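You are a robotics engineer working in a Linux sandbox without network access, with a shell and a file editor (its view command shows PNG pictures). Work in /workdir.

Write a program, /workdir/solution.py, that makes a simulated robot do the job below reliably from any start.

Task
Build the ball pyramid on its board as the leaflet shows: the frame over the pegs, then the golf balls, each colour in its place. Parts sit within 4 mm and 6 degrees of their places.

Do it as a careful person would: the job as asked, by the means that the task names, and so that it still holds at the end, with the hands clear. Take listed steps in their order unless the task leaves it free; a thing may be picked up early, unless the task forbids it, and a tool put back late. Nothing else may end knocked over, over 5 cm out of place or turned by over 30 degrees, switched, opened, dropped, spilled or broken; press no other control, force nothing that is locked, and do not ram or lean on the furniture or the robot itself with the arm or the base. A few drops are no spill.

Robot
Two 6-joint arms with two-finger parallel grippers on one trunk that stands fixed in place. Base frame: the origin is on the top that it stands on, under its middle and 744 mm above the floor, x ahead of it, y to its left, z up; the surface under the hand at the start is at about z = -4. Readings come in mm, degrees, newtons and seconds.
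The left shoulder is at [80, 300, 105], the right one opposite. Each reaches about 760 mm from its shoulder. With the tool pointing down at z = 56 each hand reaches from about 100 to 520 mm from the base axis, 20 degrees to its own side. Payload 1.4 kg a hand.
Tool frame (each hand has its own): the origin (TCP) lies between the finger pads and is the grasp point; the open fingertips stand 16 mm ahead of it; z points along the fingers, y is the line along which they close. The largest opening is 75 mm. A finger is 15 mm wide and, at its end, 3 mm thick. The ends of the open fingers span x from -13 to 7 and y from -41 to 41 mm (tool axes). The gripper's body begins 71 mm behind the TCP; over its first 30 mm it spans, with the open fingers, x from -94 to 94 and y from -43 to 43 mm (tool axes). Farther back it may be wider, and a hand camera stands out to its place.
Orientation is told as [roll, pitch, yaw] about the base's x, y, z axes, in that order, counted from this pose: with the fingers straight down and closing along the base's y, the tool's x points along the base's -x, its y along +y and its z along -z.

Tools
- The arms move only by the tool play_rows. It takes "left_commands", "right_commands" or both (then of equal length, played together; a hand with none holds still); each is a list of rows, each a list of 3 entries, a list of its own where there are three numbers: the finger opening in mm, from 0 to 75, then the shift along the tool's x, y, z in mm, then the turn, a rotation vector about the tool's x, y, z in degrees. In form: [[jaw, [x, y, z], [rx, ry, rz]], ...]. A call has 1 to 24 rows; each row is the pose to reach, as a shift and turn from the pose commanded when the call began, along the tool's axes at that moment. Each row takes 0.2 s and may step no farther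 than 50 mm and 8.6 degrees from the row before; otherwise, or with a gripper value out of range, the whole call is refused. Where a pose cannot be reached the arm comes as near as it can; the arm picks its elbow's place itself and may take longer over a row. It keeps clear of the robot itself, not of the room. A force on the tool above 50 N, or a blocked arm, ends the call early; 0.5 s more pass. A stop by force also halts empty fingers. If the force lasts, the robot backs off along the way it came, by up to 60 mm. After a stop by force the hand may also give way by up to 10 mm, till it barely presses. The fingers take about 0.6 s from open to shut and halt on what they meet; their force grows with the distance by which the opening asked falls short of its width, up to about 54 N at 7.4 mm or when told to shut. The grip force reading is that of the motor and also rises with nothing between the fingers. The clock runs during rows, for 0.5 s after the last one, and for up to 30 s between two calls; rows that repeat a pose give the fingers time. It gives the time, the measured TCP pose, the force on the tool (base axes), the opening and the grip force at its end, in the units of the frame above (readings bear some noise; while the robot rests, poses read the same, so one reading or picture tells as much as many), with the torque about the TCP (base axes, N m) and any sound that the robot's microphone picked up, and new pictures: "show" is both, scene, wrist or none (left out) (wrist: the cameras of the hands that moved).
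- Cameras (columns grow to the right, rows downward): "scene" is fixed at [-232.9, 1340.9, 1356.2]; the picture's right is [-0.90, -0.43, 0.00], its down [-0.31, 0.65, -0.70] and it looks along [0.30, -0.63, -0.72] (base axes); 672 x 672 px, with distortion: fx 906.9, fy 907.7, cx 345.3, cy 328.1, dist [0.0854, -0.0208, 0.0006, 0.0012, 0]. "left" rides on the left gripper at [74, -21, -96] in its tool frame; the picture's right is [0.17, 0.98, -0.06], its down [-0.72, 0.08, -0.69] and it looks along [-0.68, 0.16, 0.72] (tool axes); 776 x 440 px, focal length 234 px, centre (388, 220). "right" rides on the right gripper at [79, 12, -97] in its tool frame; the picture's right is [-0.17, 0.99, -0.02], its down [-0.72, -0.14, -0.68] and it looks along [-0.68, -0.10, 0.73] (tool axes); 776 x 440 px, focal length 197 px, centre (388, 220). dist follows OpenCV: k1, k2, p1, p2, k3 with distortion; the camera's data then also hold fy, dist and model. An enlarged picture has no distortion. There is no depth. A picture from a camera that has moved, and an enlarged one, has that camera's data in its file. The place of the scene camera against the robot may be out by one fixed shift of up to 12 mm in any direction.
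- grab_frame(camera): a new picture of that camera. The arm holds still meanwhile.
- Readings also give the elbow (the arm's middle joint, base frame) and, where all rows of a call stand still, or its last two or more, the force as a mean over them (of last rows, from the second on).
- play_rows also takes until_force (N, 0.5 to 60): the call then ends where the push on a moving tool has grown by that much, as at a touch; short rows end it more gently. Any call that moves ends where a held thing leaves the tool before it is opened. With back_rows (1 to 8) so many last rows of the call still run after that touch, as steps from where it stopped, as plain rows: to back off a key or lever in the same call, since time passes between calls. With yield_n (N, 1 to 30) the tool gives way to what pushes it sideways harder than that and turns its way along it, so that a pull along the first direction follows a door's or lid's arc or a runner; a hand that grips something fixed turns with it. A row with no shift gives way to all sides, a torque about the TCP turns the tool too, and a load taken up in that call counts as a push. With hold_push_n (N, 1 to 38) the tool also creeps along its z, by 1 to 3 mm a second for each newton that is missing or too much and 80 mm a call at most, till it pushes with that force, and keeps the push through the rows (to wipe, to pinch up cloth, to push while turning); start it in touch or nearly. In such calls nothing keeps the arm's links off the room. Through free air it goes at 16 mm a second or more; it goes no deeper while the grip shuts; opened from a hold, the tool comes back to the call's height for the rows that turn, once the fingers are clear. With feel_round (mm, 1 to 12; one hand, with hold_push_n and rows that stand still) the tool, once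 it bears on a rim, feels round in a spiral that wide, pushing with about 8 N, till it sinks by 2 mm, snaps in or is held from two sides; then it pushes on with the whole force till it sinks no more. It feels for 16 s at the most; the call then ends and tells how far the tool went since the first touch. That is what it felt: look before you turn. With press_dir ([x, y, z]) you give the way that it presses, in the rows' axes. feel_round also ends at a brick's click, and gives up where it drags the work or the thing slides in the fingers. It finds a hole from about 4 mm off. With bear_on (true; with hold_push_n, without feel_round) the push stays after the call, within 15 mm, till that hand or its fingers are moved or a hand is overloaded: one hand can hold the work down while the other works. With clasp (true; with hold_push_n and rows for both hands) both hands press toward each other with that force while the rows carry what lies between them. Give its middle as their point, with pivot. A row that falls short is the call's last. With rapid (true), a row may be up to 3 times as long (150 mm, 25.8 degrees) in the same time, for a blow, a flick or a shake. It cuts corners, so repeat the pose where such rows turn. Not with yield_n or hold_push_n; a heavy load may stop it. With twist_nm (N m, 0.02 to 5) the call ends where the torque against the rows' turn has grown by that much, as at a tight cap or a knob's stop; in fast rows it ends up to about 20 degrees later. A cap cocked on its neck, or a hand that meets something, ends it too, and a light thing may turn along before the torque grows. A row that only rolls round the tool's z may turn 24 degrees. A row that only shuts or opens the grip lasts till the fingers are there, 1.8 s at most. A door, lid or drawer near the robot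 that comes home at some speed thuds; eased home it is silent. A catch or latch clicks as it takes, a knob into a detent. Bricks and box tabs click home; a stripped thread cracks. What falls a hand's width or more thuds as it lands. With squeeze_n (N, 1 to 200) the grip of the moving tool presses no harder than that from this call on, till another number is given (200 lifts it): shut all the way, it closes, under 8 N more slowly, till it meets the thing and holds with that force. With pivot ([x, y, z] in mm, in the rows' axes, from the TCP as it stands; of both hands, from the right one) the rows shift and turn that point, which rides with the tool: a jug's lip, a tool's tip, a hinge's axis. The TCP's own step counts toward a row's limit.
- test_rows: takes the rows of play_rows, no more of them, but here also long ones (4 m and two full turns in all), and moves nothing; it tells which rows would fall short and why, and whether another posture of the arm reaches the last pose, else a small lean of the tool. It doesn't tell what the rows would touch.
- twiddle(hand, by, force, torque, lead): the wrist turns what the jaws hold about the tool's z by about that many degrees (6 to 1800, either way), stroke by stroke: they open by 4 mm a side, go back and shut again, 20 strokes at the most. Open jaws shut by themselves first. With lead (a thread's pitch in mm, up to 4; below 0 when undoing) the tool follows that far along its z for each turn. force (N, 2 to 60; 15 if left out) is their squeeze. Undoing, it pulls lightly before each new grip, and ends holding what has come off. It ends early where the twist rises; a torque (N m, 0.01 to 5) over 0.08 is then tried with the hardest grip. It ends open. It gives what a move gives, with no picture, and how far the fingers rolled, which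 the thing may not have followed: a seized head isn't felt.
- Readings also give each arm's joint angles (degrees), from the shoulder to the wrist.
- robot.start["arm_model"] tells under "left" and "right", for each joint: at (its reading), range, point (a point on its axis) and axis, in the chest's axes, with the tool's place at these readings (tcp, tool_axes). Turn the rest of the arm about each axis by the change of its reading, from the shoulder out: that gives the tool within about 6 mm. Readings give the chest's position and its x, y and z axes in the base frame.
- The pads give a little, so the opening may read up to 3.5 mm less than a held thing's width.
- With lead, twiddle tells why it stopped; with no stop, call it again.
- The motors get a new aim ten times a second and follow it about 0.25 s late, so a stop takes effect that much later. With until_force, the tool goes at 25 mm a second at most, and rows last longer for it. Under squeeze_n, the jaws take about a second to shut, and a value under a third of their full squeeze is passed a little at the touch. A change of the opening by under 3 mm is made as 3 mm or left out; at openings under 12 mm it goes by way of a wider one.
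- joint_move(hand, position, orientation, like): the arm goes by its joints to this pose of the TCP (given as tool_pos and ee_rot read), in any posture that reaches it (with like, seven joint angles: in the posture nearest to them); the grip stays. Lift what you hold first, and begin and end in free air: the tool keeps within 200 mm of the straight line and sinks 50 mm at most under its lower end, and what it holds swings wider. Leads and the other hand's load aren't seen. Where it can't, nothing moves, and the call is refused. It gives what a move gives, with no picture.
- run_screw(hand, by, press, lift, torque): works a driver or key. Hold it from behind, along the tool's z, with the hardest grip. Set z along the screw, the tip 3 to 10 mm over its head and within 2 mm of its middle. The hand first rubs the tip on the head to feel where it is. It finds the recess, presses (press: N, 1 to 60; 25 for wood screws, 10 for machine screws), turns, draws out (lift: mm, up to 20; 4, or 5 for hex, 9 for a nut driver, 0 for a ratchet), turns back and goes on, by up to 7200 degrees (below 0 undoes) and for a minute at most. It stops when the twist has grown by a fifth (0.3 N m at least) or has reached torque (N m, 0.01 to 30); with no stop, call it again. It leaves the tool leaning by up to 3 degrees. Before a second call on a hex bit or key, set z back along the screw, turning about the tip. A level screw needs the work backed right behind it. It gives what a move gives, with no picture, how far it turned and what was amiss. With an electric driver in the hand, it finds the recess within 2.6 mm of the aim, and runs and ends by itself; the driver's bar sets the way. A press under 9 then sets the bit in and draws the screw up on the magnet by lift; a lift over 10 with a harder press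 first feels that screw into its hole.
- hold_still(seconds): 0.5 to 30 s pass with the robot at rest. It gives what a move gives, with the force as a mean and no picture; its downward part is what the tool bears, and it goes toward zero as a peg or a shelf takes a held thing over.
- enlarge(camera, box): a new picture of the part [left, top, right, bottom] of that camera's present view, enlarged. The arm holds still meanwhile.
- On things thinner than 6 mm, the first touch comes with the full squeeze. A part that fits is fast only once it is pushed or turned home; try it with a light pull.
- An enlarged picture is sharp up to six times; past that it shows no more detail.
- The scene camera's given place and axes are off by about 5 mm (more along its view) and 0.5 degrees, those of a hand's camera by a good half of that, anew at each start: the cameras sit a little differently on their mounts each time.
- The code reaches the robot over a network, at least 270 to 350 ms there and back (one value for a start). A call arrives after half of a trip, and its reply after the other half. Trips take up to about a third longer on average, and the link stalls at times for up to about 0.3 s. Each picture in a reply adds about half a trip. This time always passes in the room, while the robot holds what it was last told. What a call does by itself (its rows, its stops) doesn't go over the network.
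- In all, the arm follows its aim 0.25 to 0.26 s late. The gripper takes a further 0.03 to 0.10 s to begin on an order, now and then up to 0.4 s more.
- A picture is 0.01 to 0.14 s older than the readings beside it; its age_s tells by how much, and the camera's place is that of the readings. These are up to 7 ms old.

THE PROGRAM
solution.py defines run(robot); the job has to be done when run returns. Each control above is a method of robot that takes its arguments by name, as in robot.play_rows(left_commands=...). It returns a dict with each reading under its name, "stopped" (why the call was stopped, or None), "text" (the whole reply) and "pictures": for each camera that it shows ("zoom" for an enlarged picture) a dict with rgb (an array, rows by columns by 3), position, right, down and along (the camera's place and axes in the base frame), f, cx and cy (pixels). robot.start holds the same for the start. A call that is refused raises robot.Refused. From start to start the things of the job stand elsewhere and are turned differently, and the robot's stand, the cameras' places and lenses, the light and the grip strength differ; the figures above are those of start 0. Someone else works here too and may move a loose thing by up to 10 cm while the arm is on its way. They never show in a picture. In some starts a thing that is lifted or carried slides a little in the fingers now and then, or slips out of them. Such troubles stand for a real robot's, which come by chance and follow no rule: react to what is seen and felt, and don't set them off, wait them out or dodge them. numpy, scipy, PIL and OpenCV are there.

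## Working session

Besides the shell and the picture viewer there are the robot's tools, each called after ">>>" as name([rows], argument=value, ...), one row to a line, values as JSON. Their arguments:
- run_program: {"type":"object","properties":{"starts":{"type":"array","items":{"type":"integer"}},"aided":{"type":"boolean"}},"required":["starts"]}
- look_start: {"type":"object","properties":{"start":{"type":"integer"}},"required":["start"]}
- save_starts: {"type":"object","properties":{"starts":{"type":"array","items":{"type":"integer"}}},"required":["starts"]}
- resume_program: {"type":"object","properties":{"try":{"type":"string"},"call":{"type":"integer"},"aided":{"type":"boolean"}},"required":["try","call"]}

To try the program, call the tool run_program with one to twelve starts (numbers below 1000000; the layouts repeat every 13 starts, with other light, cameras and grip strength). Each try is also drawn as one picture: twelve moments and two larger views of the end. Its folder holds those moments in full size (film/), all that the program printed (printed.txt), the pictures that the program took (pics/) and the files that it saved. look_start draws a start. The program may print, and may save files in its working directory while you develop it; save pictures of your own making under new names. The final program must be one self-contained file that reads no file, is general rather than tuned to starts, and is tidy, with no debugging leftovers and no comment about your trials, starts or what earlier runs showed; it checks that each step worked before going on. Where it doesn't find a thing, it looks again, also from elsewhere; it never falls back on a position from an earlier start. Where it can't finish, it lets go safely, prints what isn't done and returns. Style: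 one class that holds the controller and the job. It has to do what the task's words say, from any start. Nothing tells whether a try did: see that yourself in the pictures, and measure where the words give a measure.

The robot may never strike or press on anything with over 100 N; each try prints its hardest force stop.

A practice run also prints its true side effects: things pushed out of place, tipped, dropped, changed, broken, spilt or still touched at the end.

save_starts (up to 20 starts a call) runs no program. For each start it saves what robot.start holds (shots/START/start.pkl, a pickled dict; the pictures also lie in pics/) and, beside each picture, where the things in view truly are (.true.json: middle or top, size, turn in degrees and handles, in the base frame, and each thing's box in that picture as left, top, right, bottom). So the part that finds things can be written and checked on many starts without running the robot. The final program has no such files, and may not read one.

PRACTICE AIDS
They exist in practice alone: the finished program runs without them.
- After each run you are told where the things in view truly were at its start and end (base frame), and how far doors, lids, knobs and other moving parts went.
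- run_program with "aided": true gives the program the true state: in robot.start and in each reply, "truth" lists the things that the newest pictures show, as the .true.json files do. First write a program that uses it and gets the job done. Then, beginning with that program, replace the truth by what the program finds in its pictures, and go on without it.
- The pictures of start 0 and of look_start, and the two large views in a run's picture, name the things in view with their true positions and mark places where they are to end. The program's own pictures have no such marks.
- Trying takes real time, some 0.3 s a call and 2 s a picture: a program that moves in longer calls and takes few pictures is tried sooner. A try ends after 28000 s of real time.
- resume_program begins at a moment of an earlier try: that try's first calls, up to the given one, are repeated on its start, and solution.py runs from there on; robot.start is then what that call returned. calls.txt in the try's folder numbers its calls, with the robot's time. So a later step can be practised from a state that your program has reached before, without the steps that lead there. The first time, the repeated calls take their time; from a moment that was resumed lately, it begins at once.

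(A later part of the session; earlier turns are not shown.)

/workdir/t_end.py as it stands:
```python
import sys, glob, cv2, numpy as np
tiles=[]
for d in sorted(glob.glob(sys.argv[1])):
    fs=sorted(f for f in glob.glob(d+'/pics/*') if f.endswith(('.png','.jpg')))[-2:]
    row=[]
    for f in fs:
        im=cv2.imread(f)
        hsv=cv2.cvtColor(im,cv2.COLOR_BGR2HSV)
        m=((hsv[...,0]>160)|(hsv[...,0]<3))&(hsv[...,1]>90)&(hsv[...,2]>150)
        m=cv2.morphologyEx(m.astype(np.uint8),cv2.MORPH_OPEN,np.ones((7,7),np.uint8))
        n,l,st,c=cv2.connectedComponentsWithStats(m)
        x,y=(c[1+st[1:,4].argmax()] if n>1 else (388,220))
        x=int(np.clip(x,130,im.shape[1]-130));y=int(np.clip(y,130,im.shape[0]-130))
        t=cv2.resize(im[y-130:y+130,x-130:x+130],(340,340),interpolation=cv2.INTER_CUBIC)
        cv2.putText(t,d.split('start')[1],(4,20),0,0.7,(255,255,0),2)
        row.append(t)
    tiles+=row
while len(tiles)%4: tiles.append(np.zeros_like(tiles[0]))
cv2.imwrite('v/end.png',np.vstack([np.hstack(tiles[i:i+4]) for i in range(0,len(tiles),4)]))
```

```bash
cd /workdir && cmp solution.py v/final_040.py && echo same && ls runs | tail -12 && python3 t_end.py 'runs/040_*' && python3 t_trace.py 'runs/040_*' | cut -c1-400
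```

```text
same
039_start2
039_start27826
039_start3
039_start5
040_start29127
040_start30428
040_start31729
040_start33030
040_start34331
040_start35632
040_start36933
040_start38234
29127 P3 P3 VV P3 P4 h@178 P3 P3 P3 P3 h@254 r@256 V@258 h@260 r@262 V@266 P3 P3 P3 P3 P3 P4 P3 P3 P3 h@419 r@421 V@426 B@428 VVV@432
30428 P3 P4 V@129 h@131 r@134 h@136 P3 P3 VV P3 P3 P3 P3 P3 P3 P3 P3 P3 P3 P3 P3 P3 P3 VV
31729 P3 P3 VV h@135 r@137 h@140 P3 P3 V@188 h@191 P3 P3 P3 P3 P3 P3 P3 P3 P3 P3 P3 P3 P3 P3 VV
33030 P3 P3 VV P3 P4 V@177 P3 P3 P3 h@234 r@236 h@238 P3 P3 P3 P3 P3 P4 P3 P3 P3 P3 P3 VV
34331 P3 P3 VV P3 P3 V@180 B@182 P3 P3 P3 P3 P3 P3 P3 P3 P3 P3 P3 P4 P3 P3 VV
35632 P3 P3 VV P3 P3 V@175 h@177 P3 P4 P3 P3 P3 P3 P3 P3 P3 P3 P4 P3 P3 P3 VV
36933 P3 P5@102 P3 P6@157 VV h@197 h@201 P3 P3 P4 P4 P3 P3 P3 P5@334 P4 P3 P3 P3 P3 h@442 r@444 V@449 B@451 B@455 VV
38234 P3 P3 VV h@130 r@132 h@134 B@137 P3 P4 h@187 P3 P4 P3 P3 P3 P3 P3 P3 relay@326 P3 P4 P3 P4 P3 P3 V@450 B@453
```

View /workdir/v/end.png

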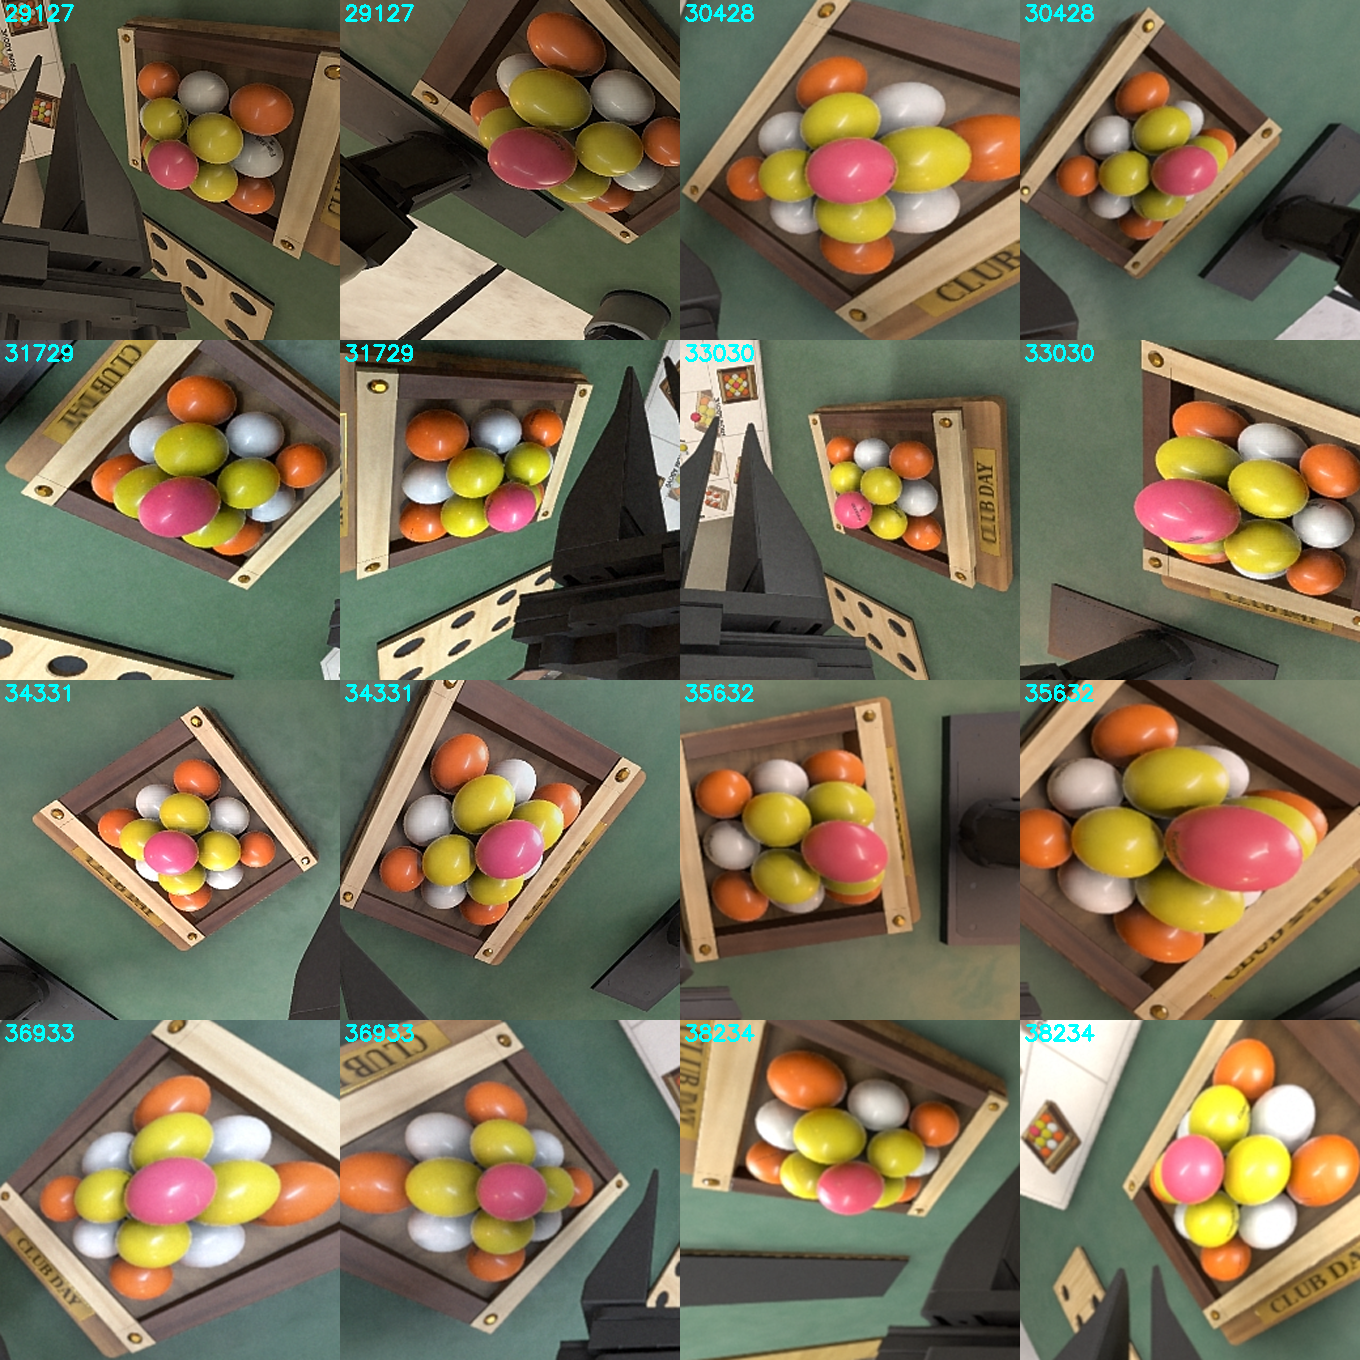

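```bash
cd /workdir; cat t_trace.py; cat t_seq.py
```

```text
from t_leaf13 import *
import sys, re
BO={104:(297,189),105:(345,-126),106:(298,186),107:(280,253),108:(294,-269),109:(257,302),110:(303,-251),111:(255,229),112:(282,-275),113:(236,-200),114:(275,206),115:(342,-273),116:(263,290)}
def mount(d,hand):
    f=sorted(glob.glob(f'{d}/pics/*_{hand}.png'))[3]
    j,rgb,cam=view_of(f)
    return inv(S.forward(hand,S.MIRROR[hand]*(S.SURVEY-12*S.SWING)))@cam
if __name__=='__main__':
  for d in sorted(glob.glob(sys.argv[1])):
    st=int(d.split('start')[1])
    M={h:mount(d,h) for h in S.SIDE}; out=[]; b=np.array(BO[104+st%13])
    for f in [f for f in sorted(glob.glob(d+'/pics/*.png')) if 'scene' not in f][24:]:
        j=json.load(open(f[:-3]+'json')); hand=f.split('_')[-1][:-4]
        cam=S.shift(*j['position']); cam[:3,:3]=np.c_[j['right'],j['down'],j['along']]
        T=cam@inv(M[hand]); p=T[:3,3]; ahead=S.apply(T,[0,0,40])
        on=norm(ahead[:2]-b)<125
        z=p[2]
        c=('V' if z>175 else 'B') if on else ('r' if z<70 else 'h' if z<128 else 'V')
        out.append((int(os.path.basename(f)[:3]),c))
    s=''.join(c for _,c in out)
    toks=[(m.start(),m.group()) for m in re.finditer(r'hrB+|hrhh(?=h)|V+|.',s)]
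    print(st,' '.join(('P%d'%(len(t)-2)+('@%d'%out[i][0] if len(t)>6 else '') if t.startswith('hrB') else 'relay@%d'%out[i][0] if t=='hrhh' else t if t=='VV' else f'{t}@{out[i][0]}') for i,t in toks))
import glob,cv2,numpy as np,os,sys
r=[]
for spec in sys.argv[1:]:
    st,a,n=map(int,spec.split(':'))
    d=sorted(glob.glob(f'runs/*_start{st}'))[-1]
    for f in [f for f in sorted(glob.glob(d+'/pics/*.png')) if int(os.path.basename(f)[:3])>=a][:n]:
        t=cv2.resize(cv2.imread(f)[:,120:656],(348,286),interpolation=cv2.INTER_AREA); cv2.putText(t,f'{st} {os.path.basename(f)[:-4]}',(4,18),0,0.6,(255,255,0),2); r.append(t)
while len(r)%4: r.append(0*r[0])
cv2.imwrite('v/anom.png',np.vstack([np.hstack(r[i:i+4]) for i in range(0,len(r),4)]))
```

```bash
cd /workdir && cmp solution.py v/final_040.py && echo same && python3 t_seq.py 29127:254:8 29127:419:4 36933:197:4 36933:442:4
```

```text
same
```

View /workdir/v/anom.png

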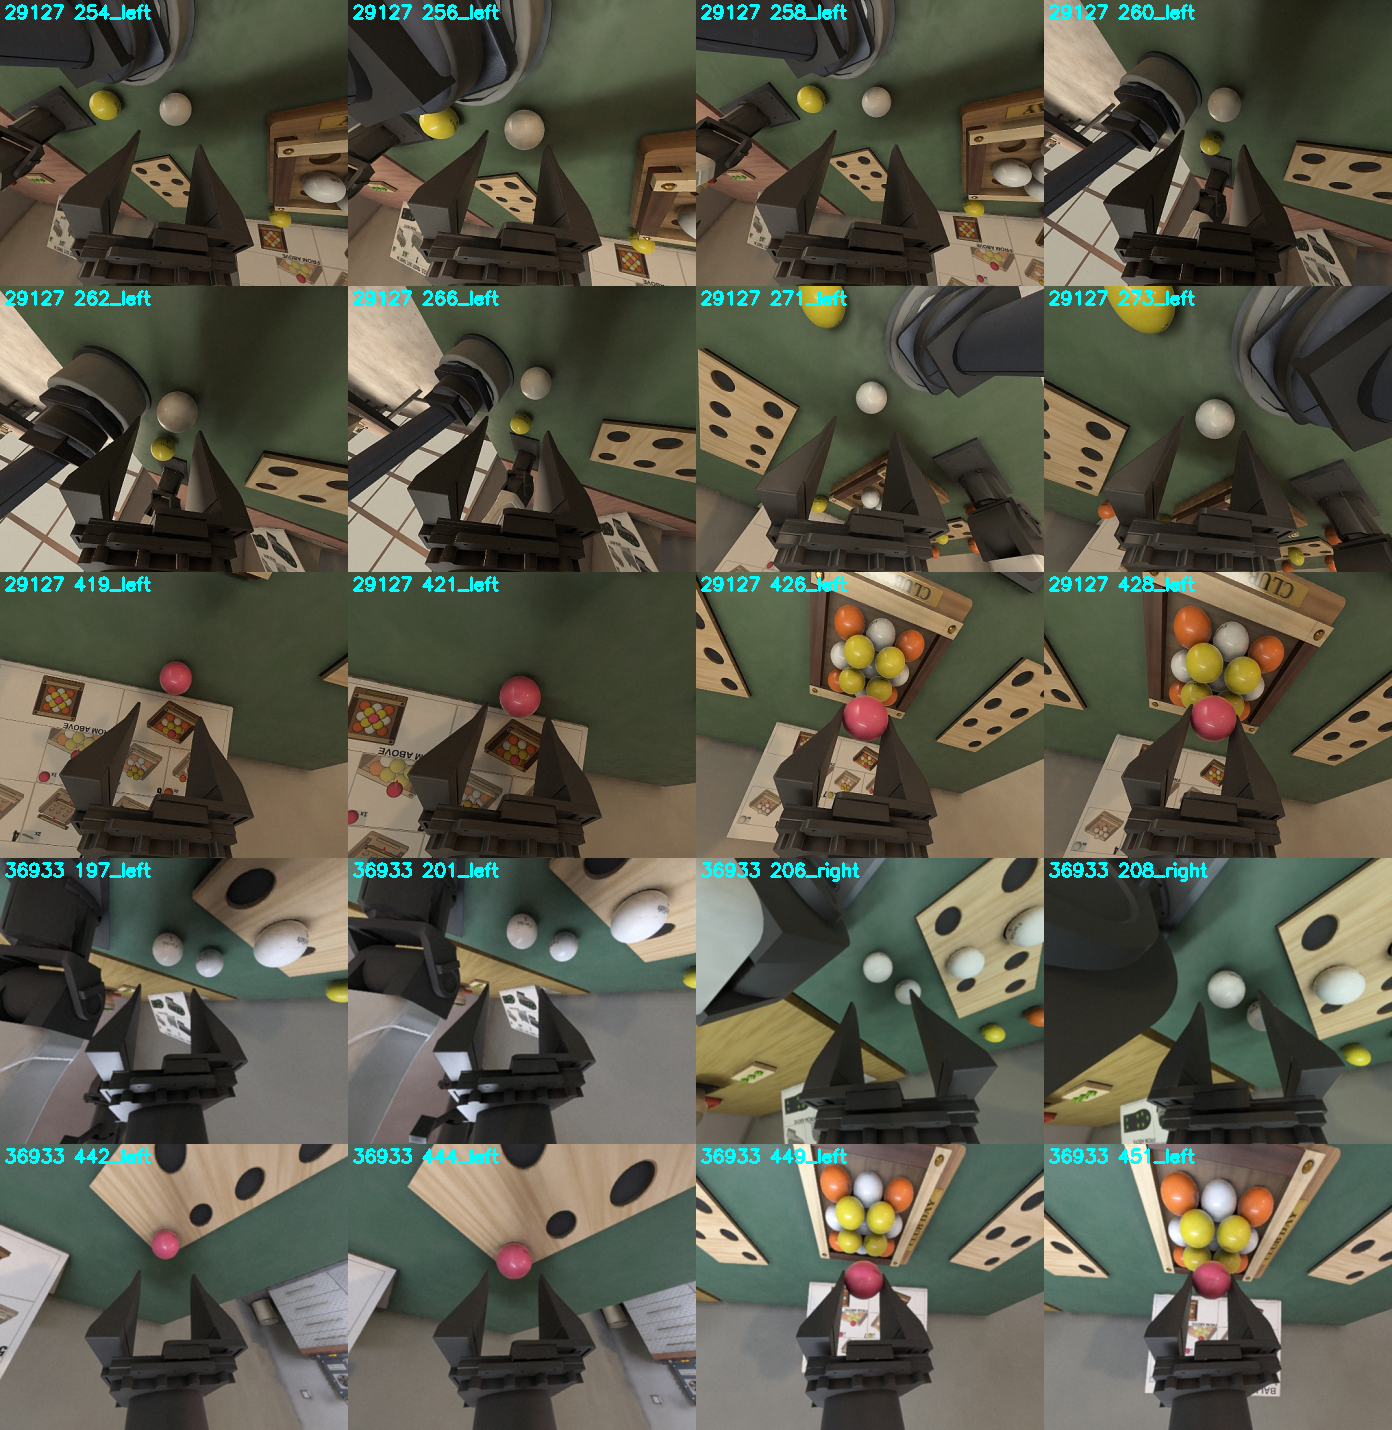

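>>> run_program(starts=[39535,40836,42137,43438,44739])

```text
start 39535: the program ran to its end; ended at 1088 s after 395 calls; force stops 0; side effects: none; picture: runs/041_start39535/film.png
truly, at the start (base frame, mm): pyramid board middle [298.0, 186.0, 12.0], turned -94.0 degrees; dark rail middle [348.0, 336.0, 0.0], turned -9.0 degrees; light rail middle [192.0, 49.0, 0.0], turned -3.0 degrees; dark rail middle [284.0, 441.0, 0.0], turned -4.0 degrees; light rail middle [301.0, -13.0, 0.0], turned -4.0 degrees; orange golf ball middle [473.0, 338.0, 13.0], turned 32.0 degrees; white golf ball middle [134.0, -38.0, 13.0], turned -19.0 degrees; white golf ball middle [26.0, 153.0, 13.0], turned -29.0 degrees; white golf ball middle [555.0, 582.0, 13.0], turned -3.0 degrees; white golf ball middle [246.0, -262.0, 13.0], turned 145.0 degrees; orange golf ball middle [332.0, 696.0, 13.0], turned 152.0 degrees; white golf ball middle [325.0, -143.0, 18.0], turned -80.0 degrees; orange golf ball middle [420.0, -265.0, 13.0], turned 3.0 degrees; yellow golf ball middle [151.0, 491.0, 13.0], turned 139.0 degrees; yellow golf ball middle [518.0, -105.0, 13.0], turned 57.0 degrees; yellow golf ball middle [510.0, 432.0, 13.0], turned -83.0 degrees
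truly, at the end (base frame, mm): pyramid board middle [298.0, 185.0, 12.0], turned -94.0 degrees; dark rail middle [302.0, 98.0, 21.0], turned -4.0 degrees; light rail middle [387.0, 178.0, 21.0], turned 86.0 degrees; dark rail middle [314.0, 270.0, 21.0], turned -4.0 degrees; light rail middle [229.0, 190.0, 21.0], turned 86.0 degrees; orange golf ball middle [268.0, 231.0, 28.0], turned 61.0 degrees; white golf ball middle [352.0, 181.0, 28.0], turned 45.0 degrees; orange golf ball middle [355.0, 225.0, 28.0], turned -32.0 degrees; white golf ball middle [312.0, 228.0, 28.0], turned -156.0 degrees; white golf ball middle [305.0, 141.0, 28.0], turned -132.0 degrees; orange golf ball middle [349.0, 137.0, 28.0], turned 52.0 degrees; white golf ball middle [265.0, 187.0, 28.0], turned -40.0 degrees; orange golf ball middle [262.0, 144.0, 28.0], turned -44.0 degrees; yellow golf ball middle [332.0, 205.0, 54.0], turned 46.0 degrees; yellow golf ball middle [285.0, 164.0, 54.0], turned 124.0 degrees; yellow golf ball middle [329.0, 161.0, 54.0], turned -145.0 degrees
The pyramid is built.

start 40836: the program ran to its end; ended at 1106 s after 403 calls; force stops 0; side effects: none; picture: runs/041_start40836/film.png
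truly, at the start (base frame, mm): pyramid board middle [280.0, 253.0, 13.0], turned -97.0 degrees; dark rail middle [342.0, 13.0, 1.0], turned -19.0 degrees; light rail middle [232.0, 106.0, 1.0], turned -9.0 degrees; dark rail middle [426.0, 447.0, 1.0], turned -12.0 degrees; light rail middle [390.0, 398.0, 1.0], turned -23.0 degrees; orange golf ball middle [276.0, 726.0, 14.0], turned -1.0 degrees; white golf ball middle [519.0, -100.0, 14.0], turned 137.0 degrees; orange golf ball middle [355.0, 695.0, 14.0], turned -81.0 degrees; white golf ball middle [367.0, -254.0, 14.0], turned 127.0 degrees; white golf ball middle [653.0, 490.0, 14.0], turned -67.0 degrees; white golf ball middle [433.0, 147.0, 14.0], turned 5.0 degrees; orange golf ball middle [555.0, 651.0, 14.0], turned 0.0 degrees; white golf ball middle [465.0, 46.0, 14.0], turned 3.0 degrees; orange golf ball middle [60.0, 79.0, 14.0], turned -107.0 degrees; yellow golf ball middle [520.0, 376.0, 14.0], turned 153.0 degrees; yellow golf ball middle [283.0, -269.0, 14.0], turned 16.0 degrees
truly, at the end (base frame, mm): pyramid board middle [278.0, 252.0, 13.0], turned -97.0 degrees; dark rail middle [298.0, 337.0, 22.0], turned -7.0 degrees; light rail middle [369.0, 242.0, 22.0], turned -97.0 degrees; dark rail middle [279.0, 164.0, 22.0], turned -7.0 degrees; light rail middle [209.0, 260.0, 22.0], turned -97.0 degrees; orange golf ball middle [328.0, 202.0, 29.0], turned -114.0 degrees; white golf ball middle [245.0, 256.0, 29.0], turned 170.0 degrees; orange golf ball middle [250.0, 300.0, 29.0], turned -106.0 degrees; white golf ball middle [289.0, 251.0, 29.0], turned 164.0 degrees; white golf ball middle [333.0, 246.0, 29.0], turned -102.0 degrees; white golf ball middle [294.0, 295.0,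 29.0], turned 86.0 degrees; orange golf ball middle [338.0, 290.0, 29.0], turned -6.0 degrees; white golf ball middle [284.0, 207.0, 29.0], turned -42.0 degrees; orange golf ball middle [240.0, 212.0, 29.0], turned -66.0 degrees; yellow golf ball middle [308.0, 226.0, 55.0], turned 92.0 degrees; yellow golf ball middle [313.0, 270.0, 55.0], turned 80.0 degrees
The pyramid is built.

start 42137: the program ran to its end; ended at 1040 s after 392 calls; force stops 0; side effects: none; picture: runs/041_start42137/film.png
truly, at the start (base frame, mm): pyramid board middle [294.0, -269.0, 18.0], turned -90.0 degrees; dark rail middle [300.0, -109.0, 5.0], turned -9.0 degrees; light rail middle [408.0, -55.0, 5.0], turned -174.0 degrees; dark rail middle [337.0, -428.0, 5.0], turned 10.0 degrees; light rail middle [356.0, -498.0, 5.0], turned -6.0 degrees; orange golf ball middle [71.0, -142.0, 19.0], turned -130.0 degrees; white golf ball middle [500.0, -498.0, 19.0], turned 127.0 degrees; orange golf ball middle [486.0, -153.0, 19.0], turned -110.0 degrees; white golf ball middle [542.0, -684.0, 19.0], turned -79.0 degrees; white golf ball middle [145.0, 104.0, 19.0], turned -41.0 degrees; white golf ball middle [110.0, -632.0, 19.0], turned -89.0 degrees; orange golf ball middle [559.0, 82.0, 19.0], turned 14.0 degrees; white golf ball middle [477.0, -362.0, 19.0], turned 101.0 degrees; orange golf ball middle [600.0, -579.0, 19.0], turned 131.0 degrees; yellow golf ball middle [213.0, 187.0, 19.0], turned 173.0 degrees; yellow golf ball middle [42.0, -573.0, 19.0], turned -9.0 degrees
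truly, at the end (base frame, mm): pyramid board middle [294.0, -269.0, 18.0], turned -90.0 degrees; dark rail middle [305.0, -367.0, 28.0], turned 0.0 degrees; light rail middle [396.0, -269.0, 28.0], turned 90.0 degrees; dark rail middle [306.0, -172.0, 28.0], turned 0.0 degrees; light rail middle [216.0, -268.0, 28.0], turned -90.0 degrees; orange golf ball middle [256.0, -318.0, 36.0], turned 131.0 degrees; white golf ball middle [306.0, -220.0, 36.0], turned -144.0 degrees; orange golf ball middle [256.0, -220.0, 36.0], turned 8.0 degrees; white golf ball middle [306.0, -269.0, 36.0], turned -40.0 degrees; white golf ball middle [355.0, -269.0, 36.0], turned -112.0 degrees; white golf ball middle [256.0, -269.0, 36.0], turned 3.0 degrees; orange golf ball middle [355.0, -319.0, 36.0], turned -64.0 degrees; white golf ball middle [306.0, -319.0, 36.0], turned 45.0 degrees; orange golf ball middle [355.0, -220.0, 36.0], turned 180.0 degrees; yellow golf ball middle [331.0, -245.0, 66.0], turned -172.0 degrees; yellow golf ball middle [281.0, -244.0, 66.0], turned 125.0 degrees
The pyramid is built.

start 43438: the program ran to its end; ended at 991 s after 380 calls; force stops 0; side effects: none; picture: runs/041_start43438/film.png
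truly, at the start (base frame, mm): pyramid board middle [257.0, 302.0, 17.0], turned -101.0 degrees; dark rail middle [306.0, 450.0, 4.0], turned -14.0 degrees; light rail middle [300.0, 106.0, 4.0], turned -25.0 degrees; dark rail middle [330.0, 495.0, 4.0], turned -11.0 degrees; light rail middle [253.0, 47.0, 4.0], turned -5.0 degrees; orange golf ball middle [453.0, 712.0, 18.0], turned -127.0 degrees; white golf ball middle [508.0, -65.0, 18.0], turned 8.0 degrees; orange golf ball middle [322.0, 735.0, 18.0], turned 9.0 degrees; white golf ball middle [395.0, -173.0, 18.0], turned 6.0 degrees; white golf ball middle [90.0, 499.0, 18.0], turned 51.0 degrees; white golf ball middle [245.0, -177.0, 18.0], turned -177.0 degrees; orange golf ball middle [529.0, 517.0, 18.0], turned 104.0 degrees; white golf ball middle [95.0, 16.0, 18.0], turned -169.0 degrees; orange golf ball middle [454.0, 283.0, 18.0], turned -34.0 degrees; yellow golf ball middle [242.0, 587.0, 23.0], turned -133.0 degrees; yellow golf ball middle [50.0, -95.0, 18.0], turned 41.0 degrees
truly, at the end (base frame, mm): pyramid board middle [257.0, 302.0, 17.0], turned -101.0 degrees; dark rail middle [287.0, 392.0, 27.0], turned -11.0 degrees; light rail middle [184.0, 317.0, 27.0], turned 79.0 degrees; dark rail middle [249.0, 209.0, 27.0], turned -11.0 degrees; light rail middle [352.0, 284.0, 27.0], turned -101.0 degrees; orange golf ball middle [324.0, 337.0, 34.0], turned -145.0 degrees; white golf ball middle [259.0, 254.0, 34.0], turned 88.0 degrees; orange golf ball middle [305.0, 245.0, 34.0], turned -151.0 degrees; white golf ball middle [268.0, 300.0, 34.0], turned 65.0 degrees; white golf ball middle [222.0, 310.0, 34.0], turned -88.0 degrees; white golf ball middle [314.0, 291.0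, 34.0], turned -110.0 degrees; orange golf ball middle [212.0, 263.0, 34.0], turned 22.0 degrees; white golf ball middle [277.0, 347.0, 34.0], turned -78.0 degrees; orange golf ball middle [231.0, 356.0, 34.0], turned 100.0 degrees; yellow golf ball middle [249.0, 328.0, 63.0], turned -115.0 degrees; yellow golf ball middle [287.0, 272.0, 63.0], turned 136.0 degrees
The pyramid is built.

start 44739: the program ran to its end; ended at 1029 s after 380 calls; force stops 0; side effects: none; picture: runs/041_start44739/film.png
truly, at the start (base frame, mm): pyramid board middle [303.0, -251.0, 13.0], turned -177.0 degrees; dark rail middle [335.0, -116.0, 2.0], turned 3.0 degrees; light rail middle [428.0, -412.0, 2.0], turned 15.0 degrees; dark rail middle [353.0, -26.0, 2.0], turned 7.0 degrees; light rail middle [293.0, -495.0, 2.0], turned 11.0 degrees; orange golf ball middle [109.0, -156.0, 14.0], turned -120.0 degrees; white golf ball middle [347.0, -554.0, 19.0], turned -54.0 degrees; orange golf ball middle [555.0, 123.0, 14.0], turned -13.0 degrees; white golf ball middle [567.0, -627.0, 14.0], turned -38.0 degrees; white golf ball middle [495.0, -187.0, 14.0], turned -157.0 degrees; white golf ball middle [290.0, -568.0, 19.0], turned 49.0 degrees; orange golf ball middle [106.0, 179.0, 14.0], turned 36.0 degrees; white golf ball middle [155.0, -421.0, 14.0], turned -13.0 degrees; orange golf ball middle [529.0, -473.0, 14.0], turned -137.0 degrees; yellow golf ball middle [162.0, -24.0, 14.0], turned 89.0 degrees; yellow golf ball middle [156.0, -698.0, 14.0], turned 64.0 degrees
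truly, at the end (base frame, mm): pyramid board middle [303.0, -251.0, 13.0], turned -177.0 degrees; dark rail middle [389.0, -258.0, 22.0], turned 93.0 degrees; light rail middle [300.0, -182.0, 23.0], turned 3.0 degrees; dark rail middle [218.0, -266.0, 22.0], turned 93.0 degrees; light rail middle [307.0, -341.0, 23.0], turned 3.0 degrees; orange golf ball middle [262.0, -307.0, 29.0], turned 145.0 degrees; white golf ball middle [347.0, -259.0, 29.0], turned -4.0 degrees; orange golf ball middle [258.0, -220.0, 29.0], turned -42.0 degrees; white golf ball middle [303.0, -261.0, 29.0], turned 6.0 degrees; white golf ball middle [305.0, -305.0, 29.0], turned 92.0 degrees; white golf ball middle [260.0, -263.0, 29.0], turned 132.0 degrees; orange golf ball middle [345.0, -216.0, 29.0], turned 106.0 degrees; white golf ball middle [302.0, -218.0, 29.0], turned 61.0 degrees; orange golf ball middle [349.0, -303.0, 29.0], turned -117.0 degrees; yellow golf ball middle [324.0, -239.0, 55.0], turned 69.0 degrees; yellow golf ball middle [281.0, -241.0, 55.0], turned -132.0 degrees
The pyramid is built.
```

```bash
cd /workdir; cmp solution.py v/final_040.py && echo same && python3 t_end.py 'runs/041_*' && python3 t_trace.py 'runs/041_*' | cut -c1-400; ls runs/041_start39535; cat runs/04[01]_*/printed.txt | sort | uniq -c
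```

```text
same
39535 P3 P3 h@121 V@124 P3 P7@149 VV P3 P4 P3 h@251 P3 P3 P3 P3 P3 P3 P3 P3 P3 P3 P3 V@438 B@441
40836 h@80 r@82 h@84 P3 P3 VV P4 P3 VV h@192 h@194 B@200 B@203 B@207 P3 P3 P3 P3 P3 P3 P3 h@326 r@328 V@331 h@336 V@340 P3 h@367 h@369 B@374 B@377 B@381 h@384 h@386 B@391 B@393 B@397 P3 P3 h@432 r@434 V@439 B@442 B@446 h@448 V@452
42137 P3 P3 h@125 V@127 P4 h@155 r@157 h@161 VV P3 V@195 h@197 P3 P3 P3 P3 P3 P3 P3 P3 P3 P3 P3 P3 P3 h@418 r@420 V@425 B@427 VVV@431
43438 P3 P3 V@126 B@129 P3 P4 h@180 P3 P4 P3 P3 P4 P3 P3 P4 P3 P3 P3 P3 P3 h@408 r@410 V@415 B@417 VVV@421
44739 P3 P3 h@125 V@127 P3 P4 V@177 P3 P5@196 P3 P3 P3 P4 P3 P3 P3 P3 P3 P3 P3 P3 VV
calls.txt
film
film.png
pics
printed.txt
solution.py
     13 The pyramid is built.
```

View /workdir/v/end.png

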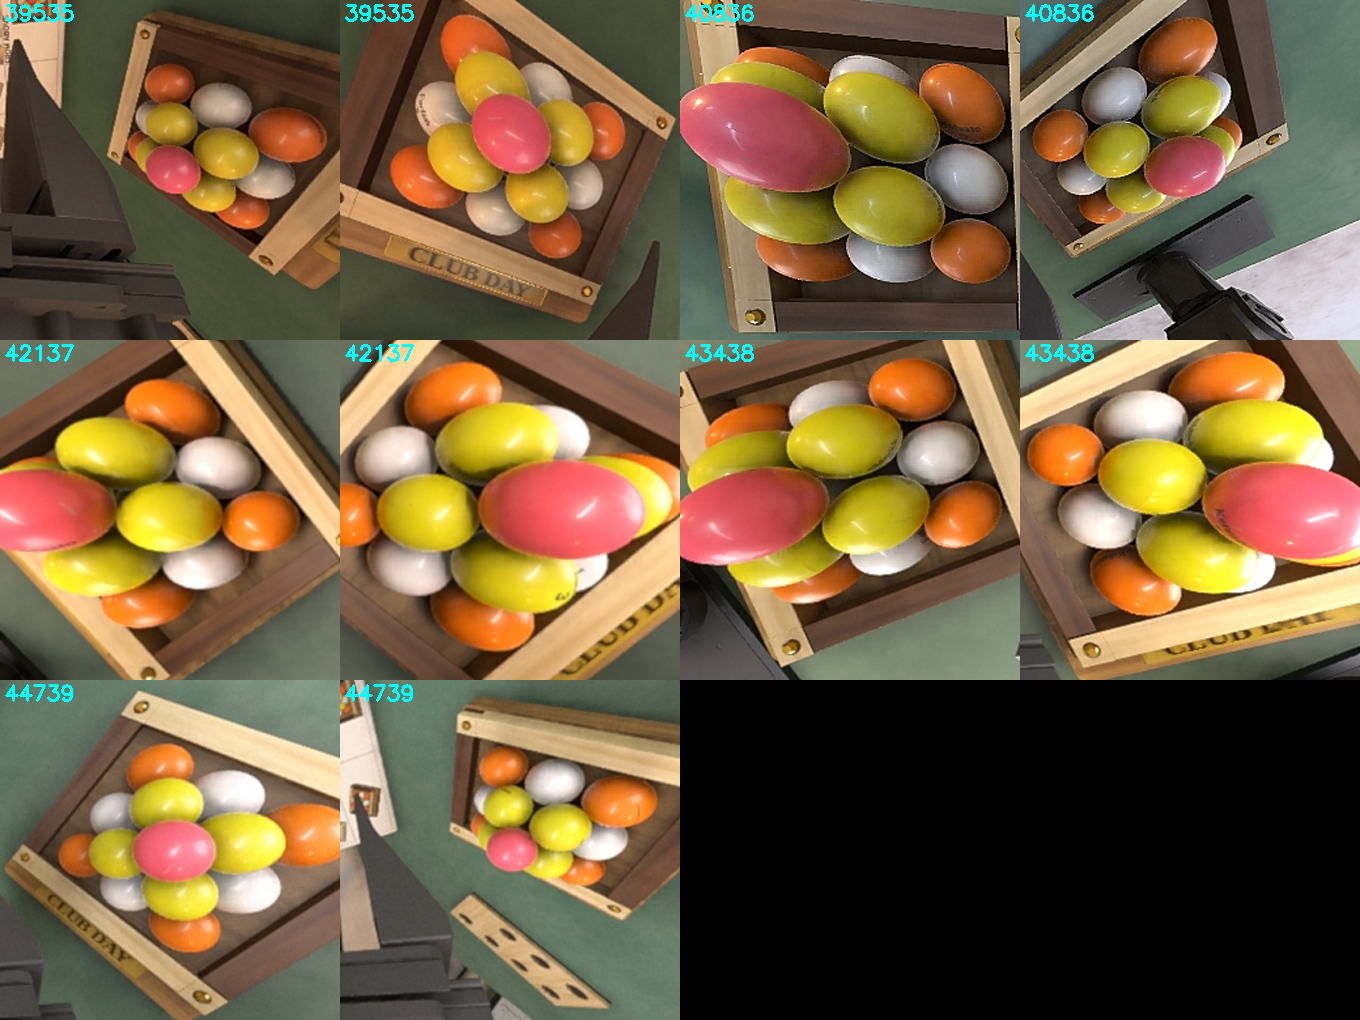

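```bash
cd /workdir && python3 t_seq.py 40836:80:4 40836:326:8 30428:131:4 31729:135:4 && cp v/anom.png v/anom_a.png && python3 t_seq.py 33030:234:4 38234:130:4 42137:155:4 39535:149:8 && cp v/anom.png v/anom_b.png
```

```text
(no output)
```

View /workdir/v/anom_a.png

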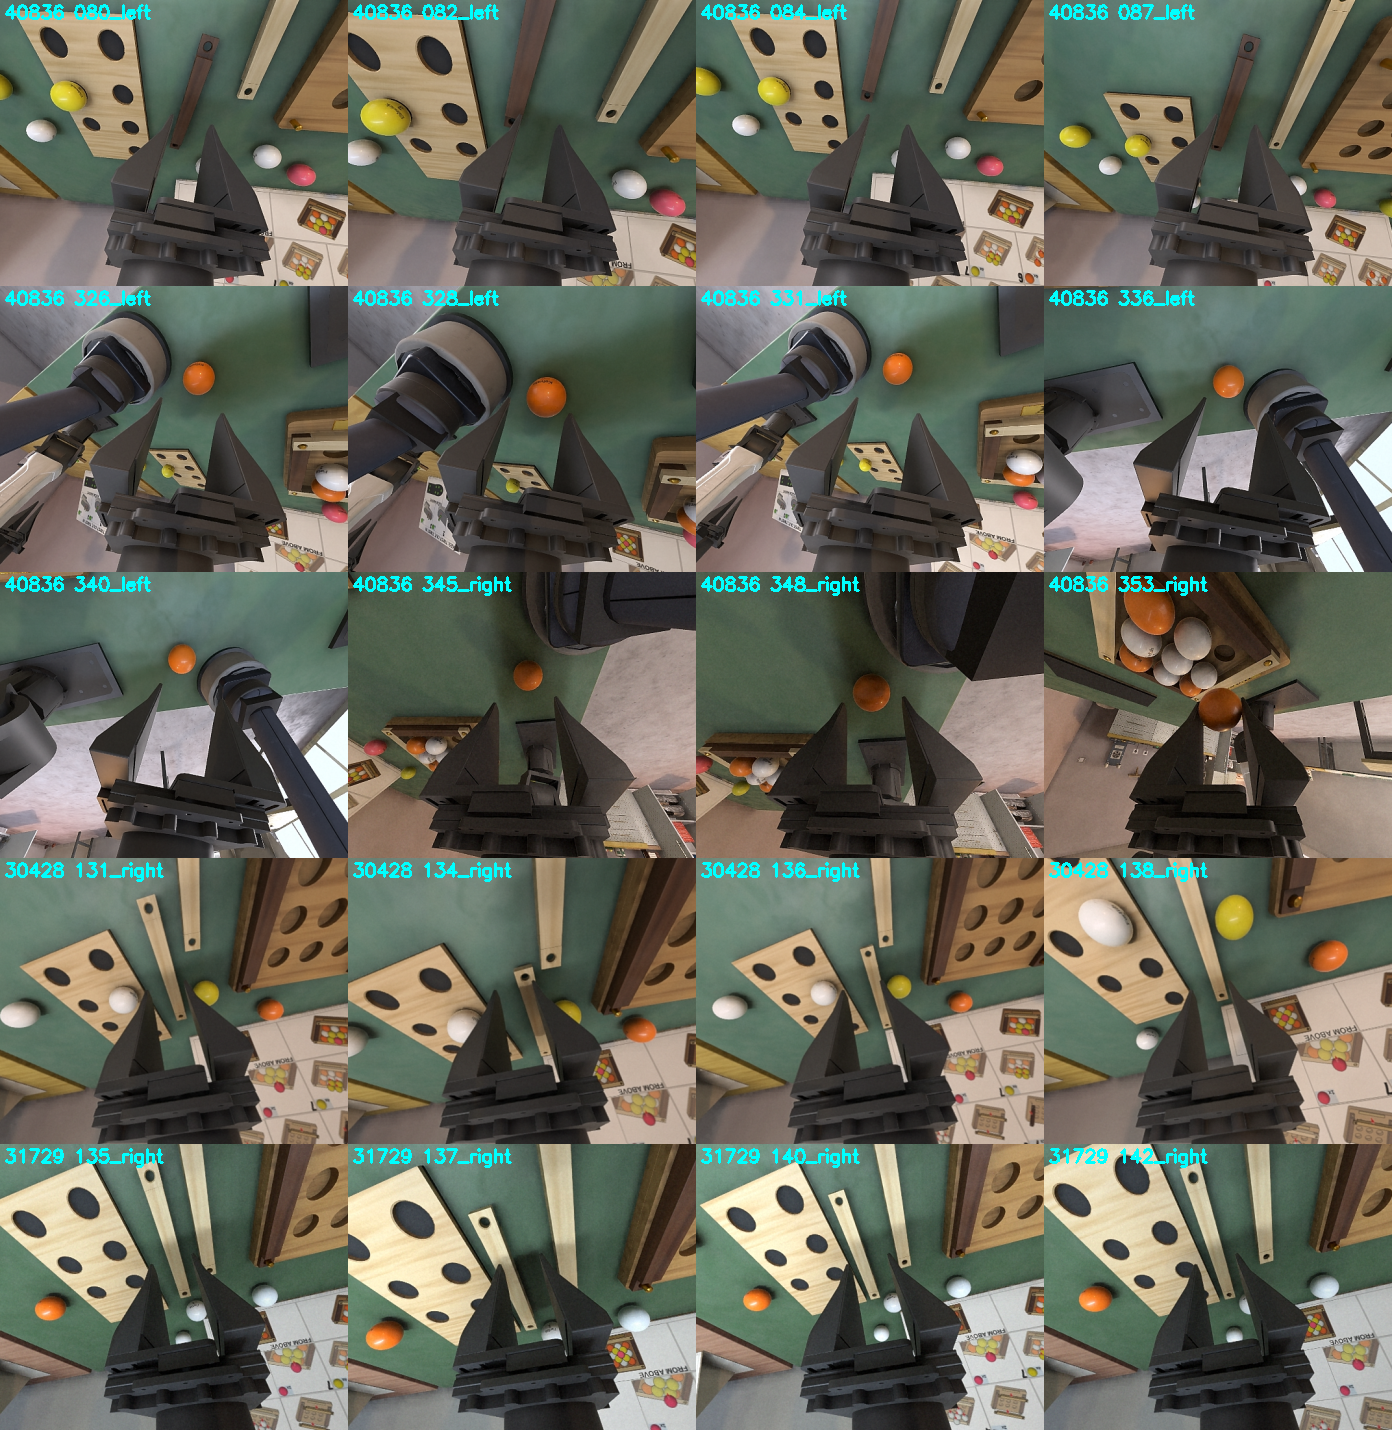

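View /workdir/v/anom_b.png

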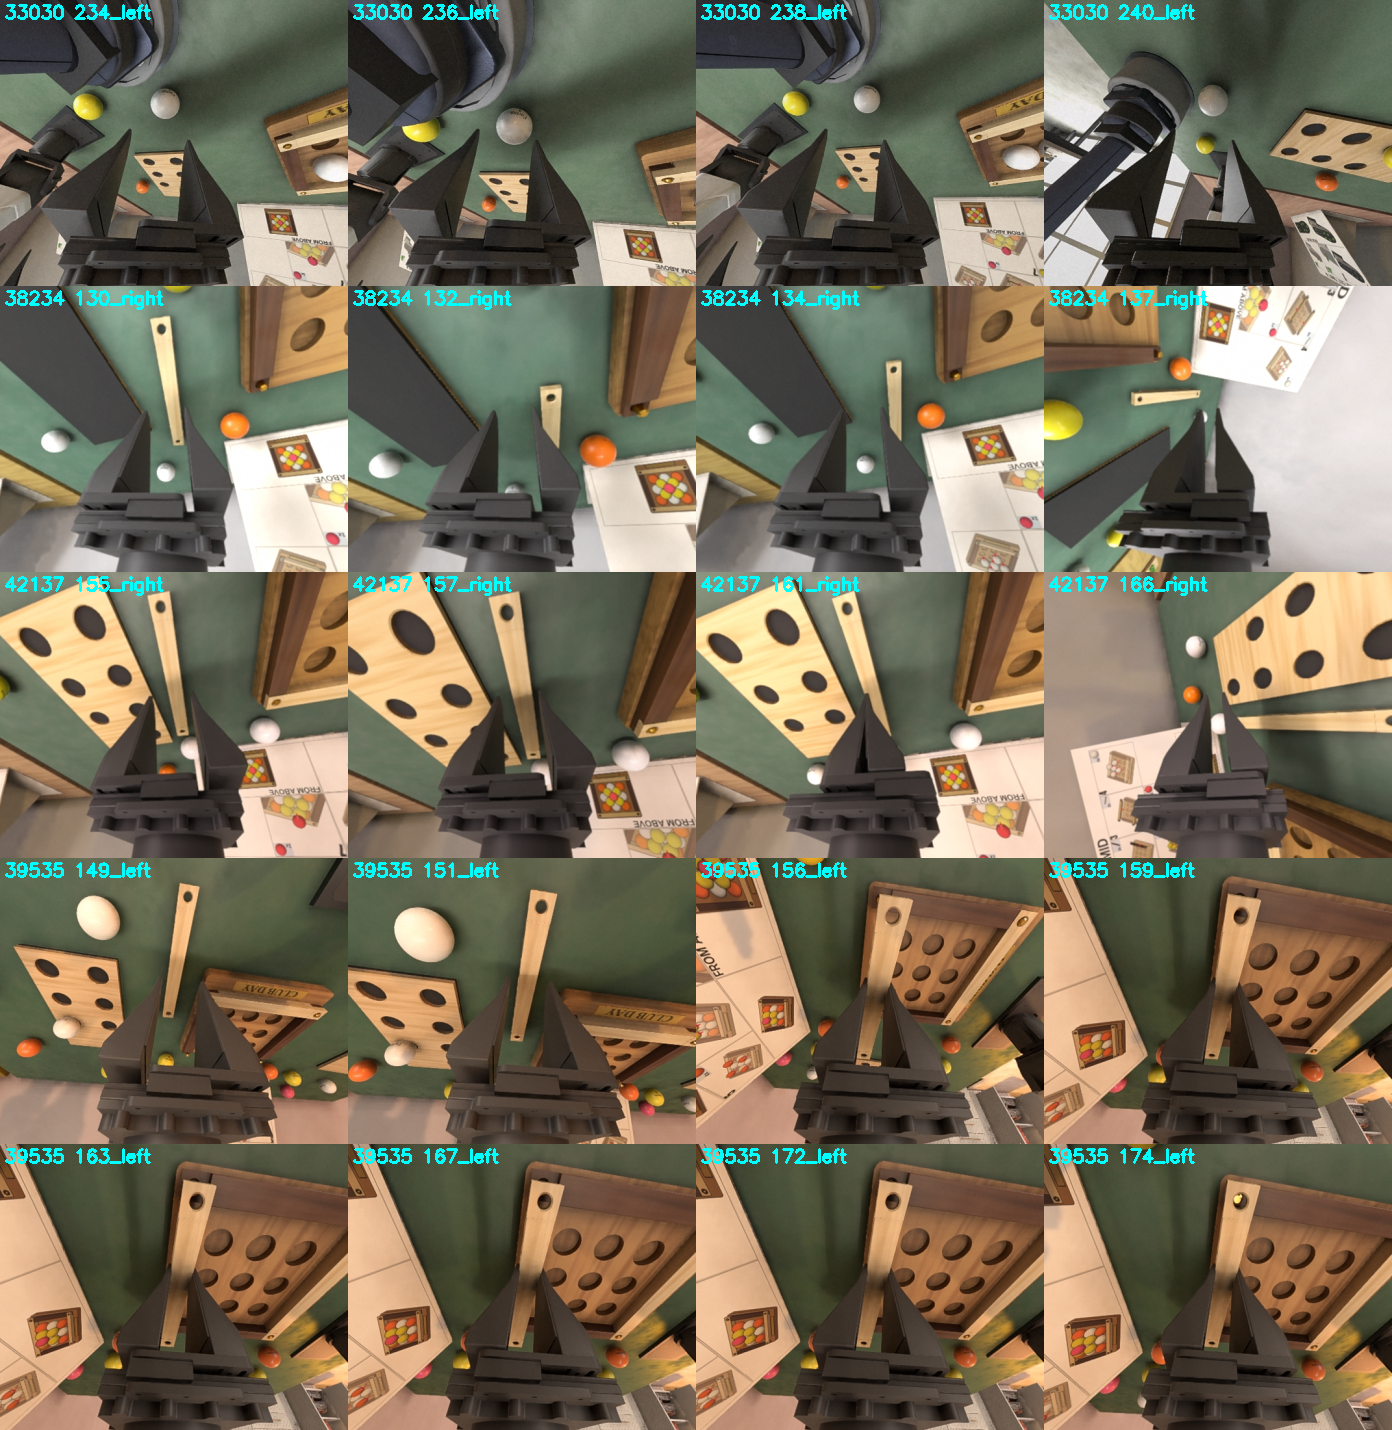

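```bash
cd /workdir && for d in runs/040_* runs/041_*; do cmp -s solution.py $d/solution.py && echo same || echo DIFF $d; done | uniq -c; python3 lint.py | grep -v "self$"; grep -n "^import\|^from\|^class \|^def run\|print(" solution.py; grep -n -i "[^.]open(\|pickle\|truth\|#DEV\|note(" solution.py; awk 'length>100' solution.py | wc -l
```

```text
     13 same
UNDEFINED set() 1728 lines
10:import collections
11:import contextlib
12:import functools
13:import itertools
14:from types import SimpleNamespace as Record
16:import cv2
17:import numpy as np
18:from numpy.linalg import inv, norm
19:from scipy.optimize import least_squares
20:from scipy.spatial.transform import Rotation
643:class PyramidBuilder:
1719:        print("Not in place: " + ", ".join(left) if left else "The pyramid is built.")
1722:def run(robot):
0
```

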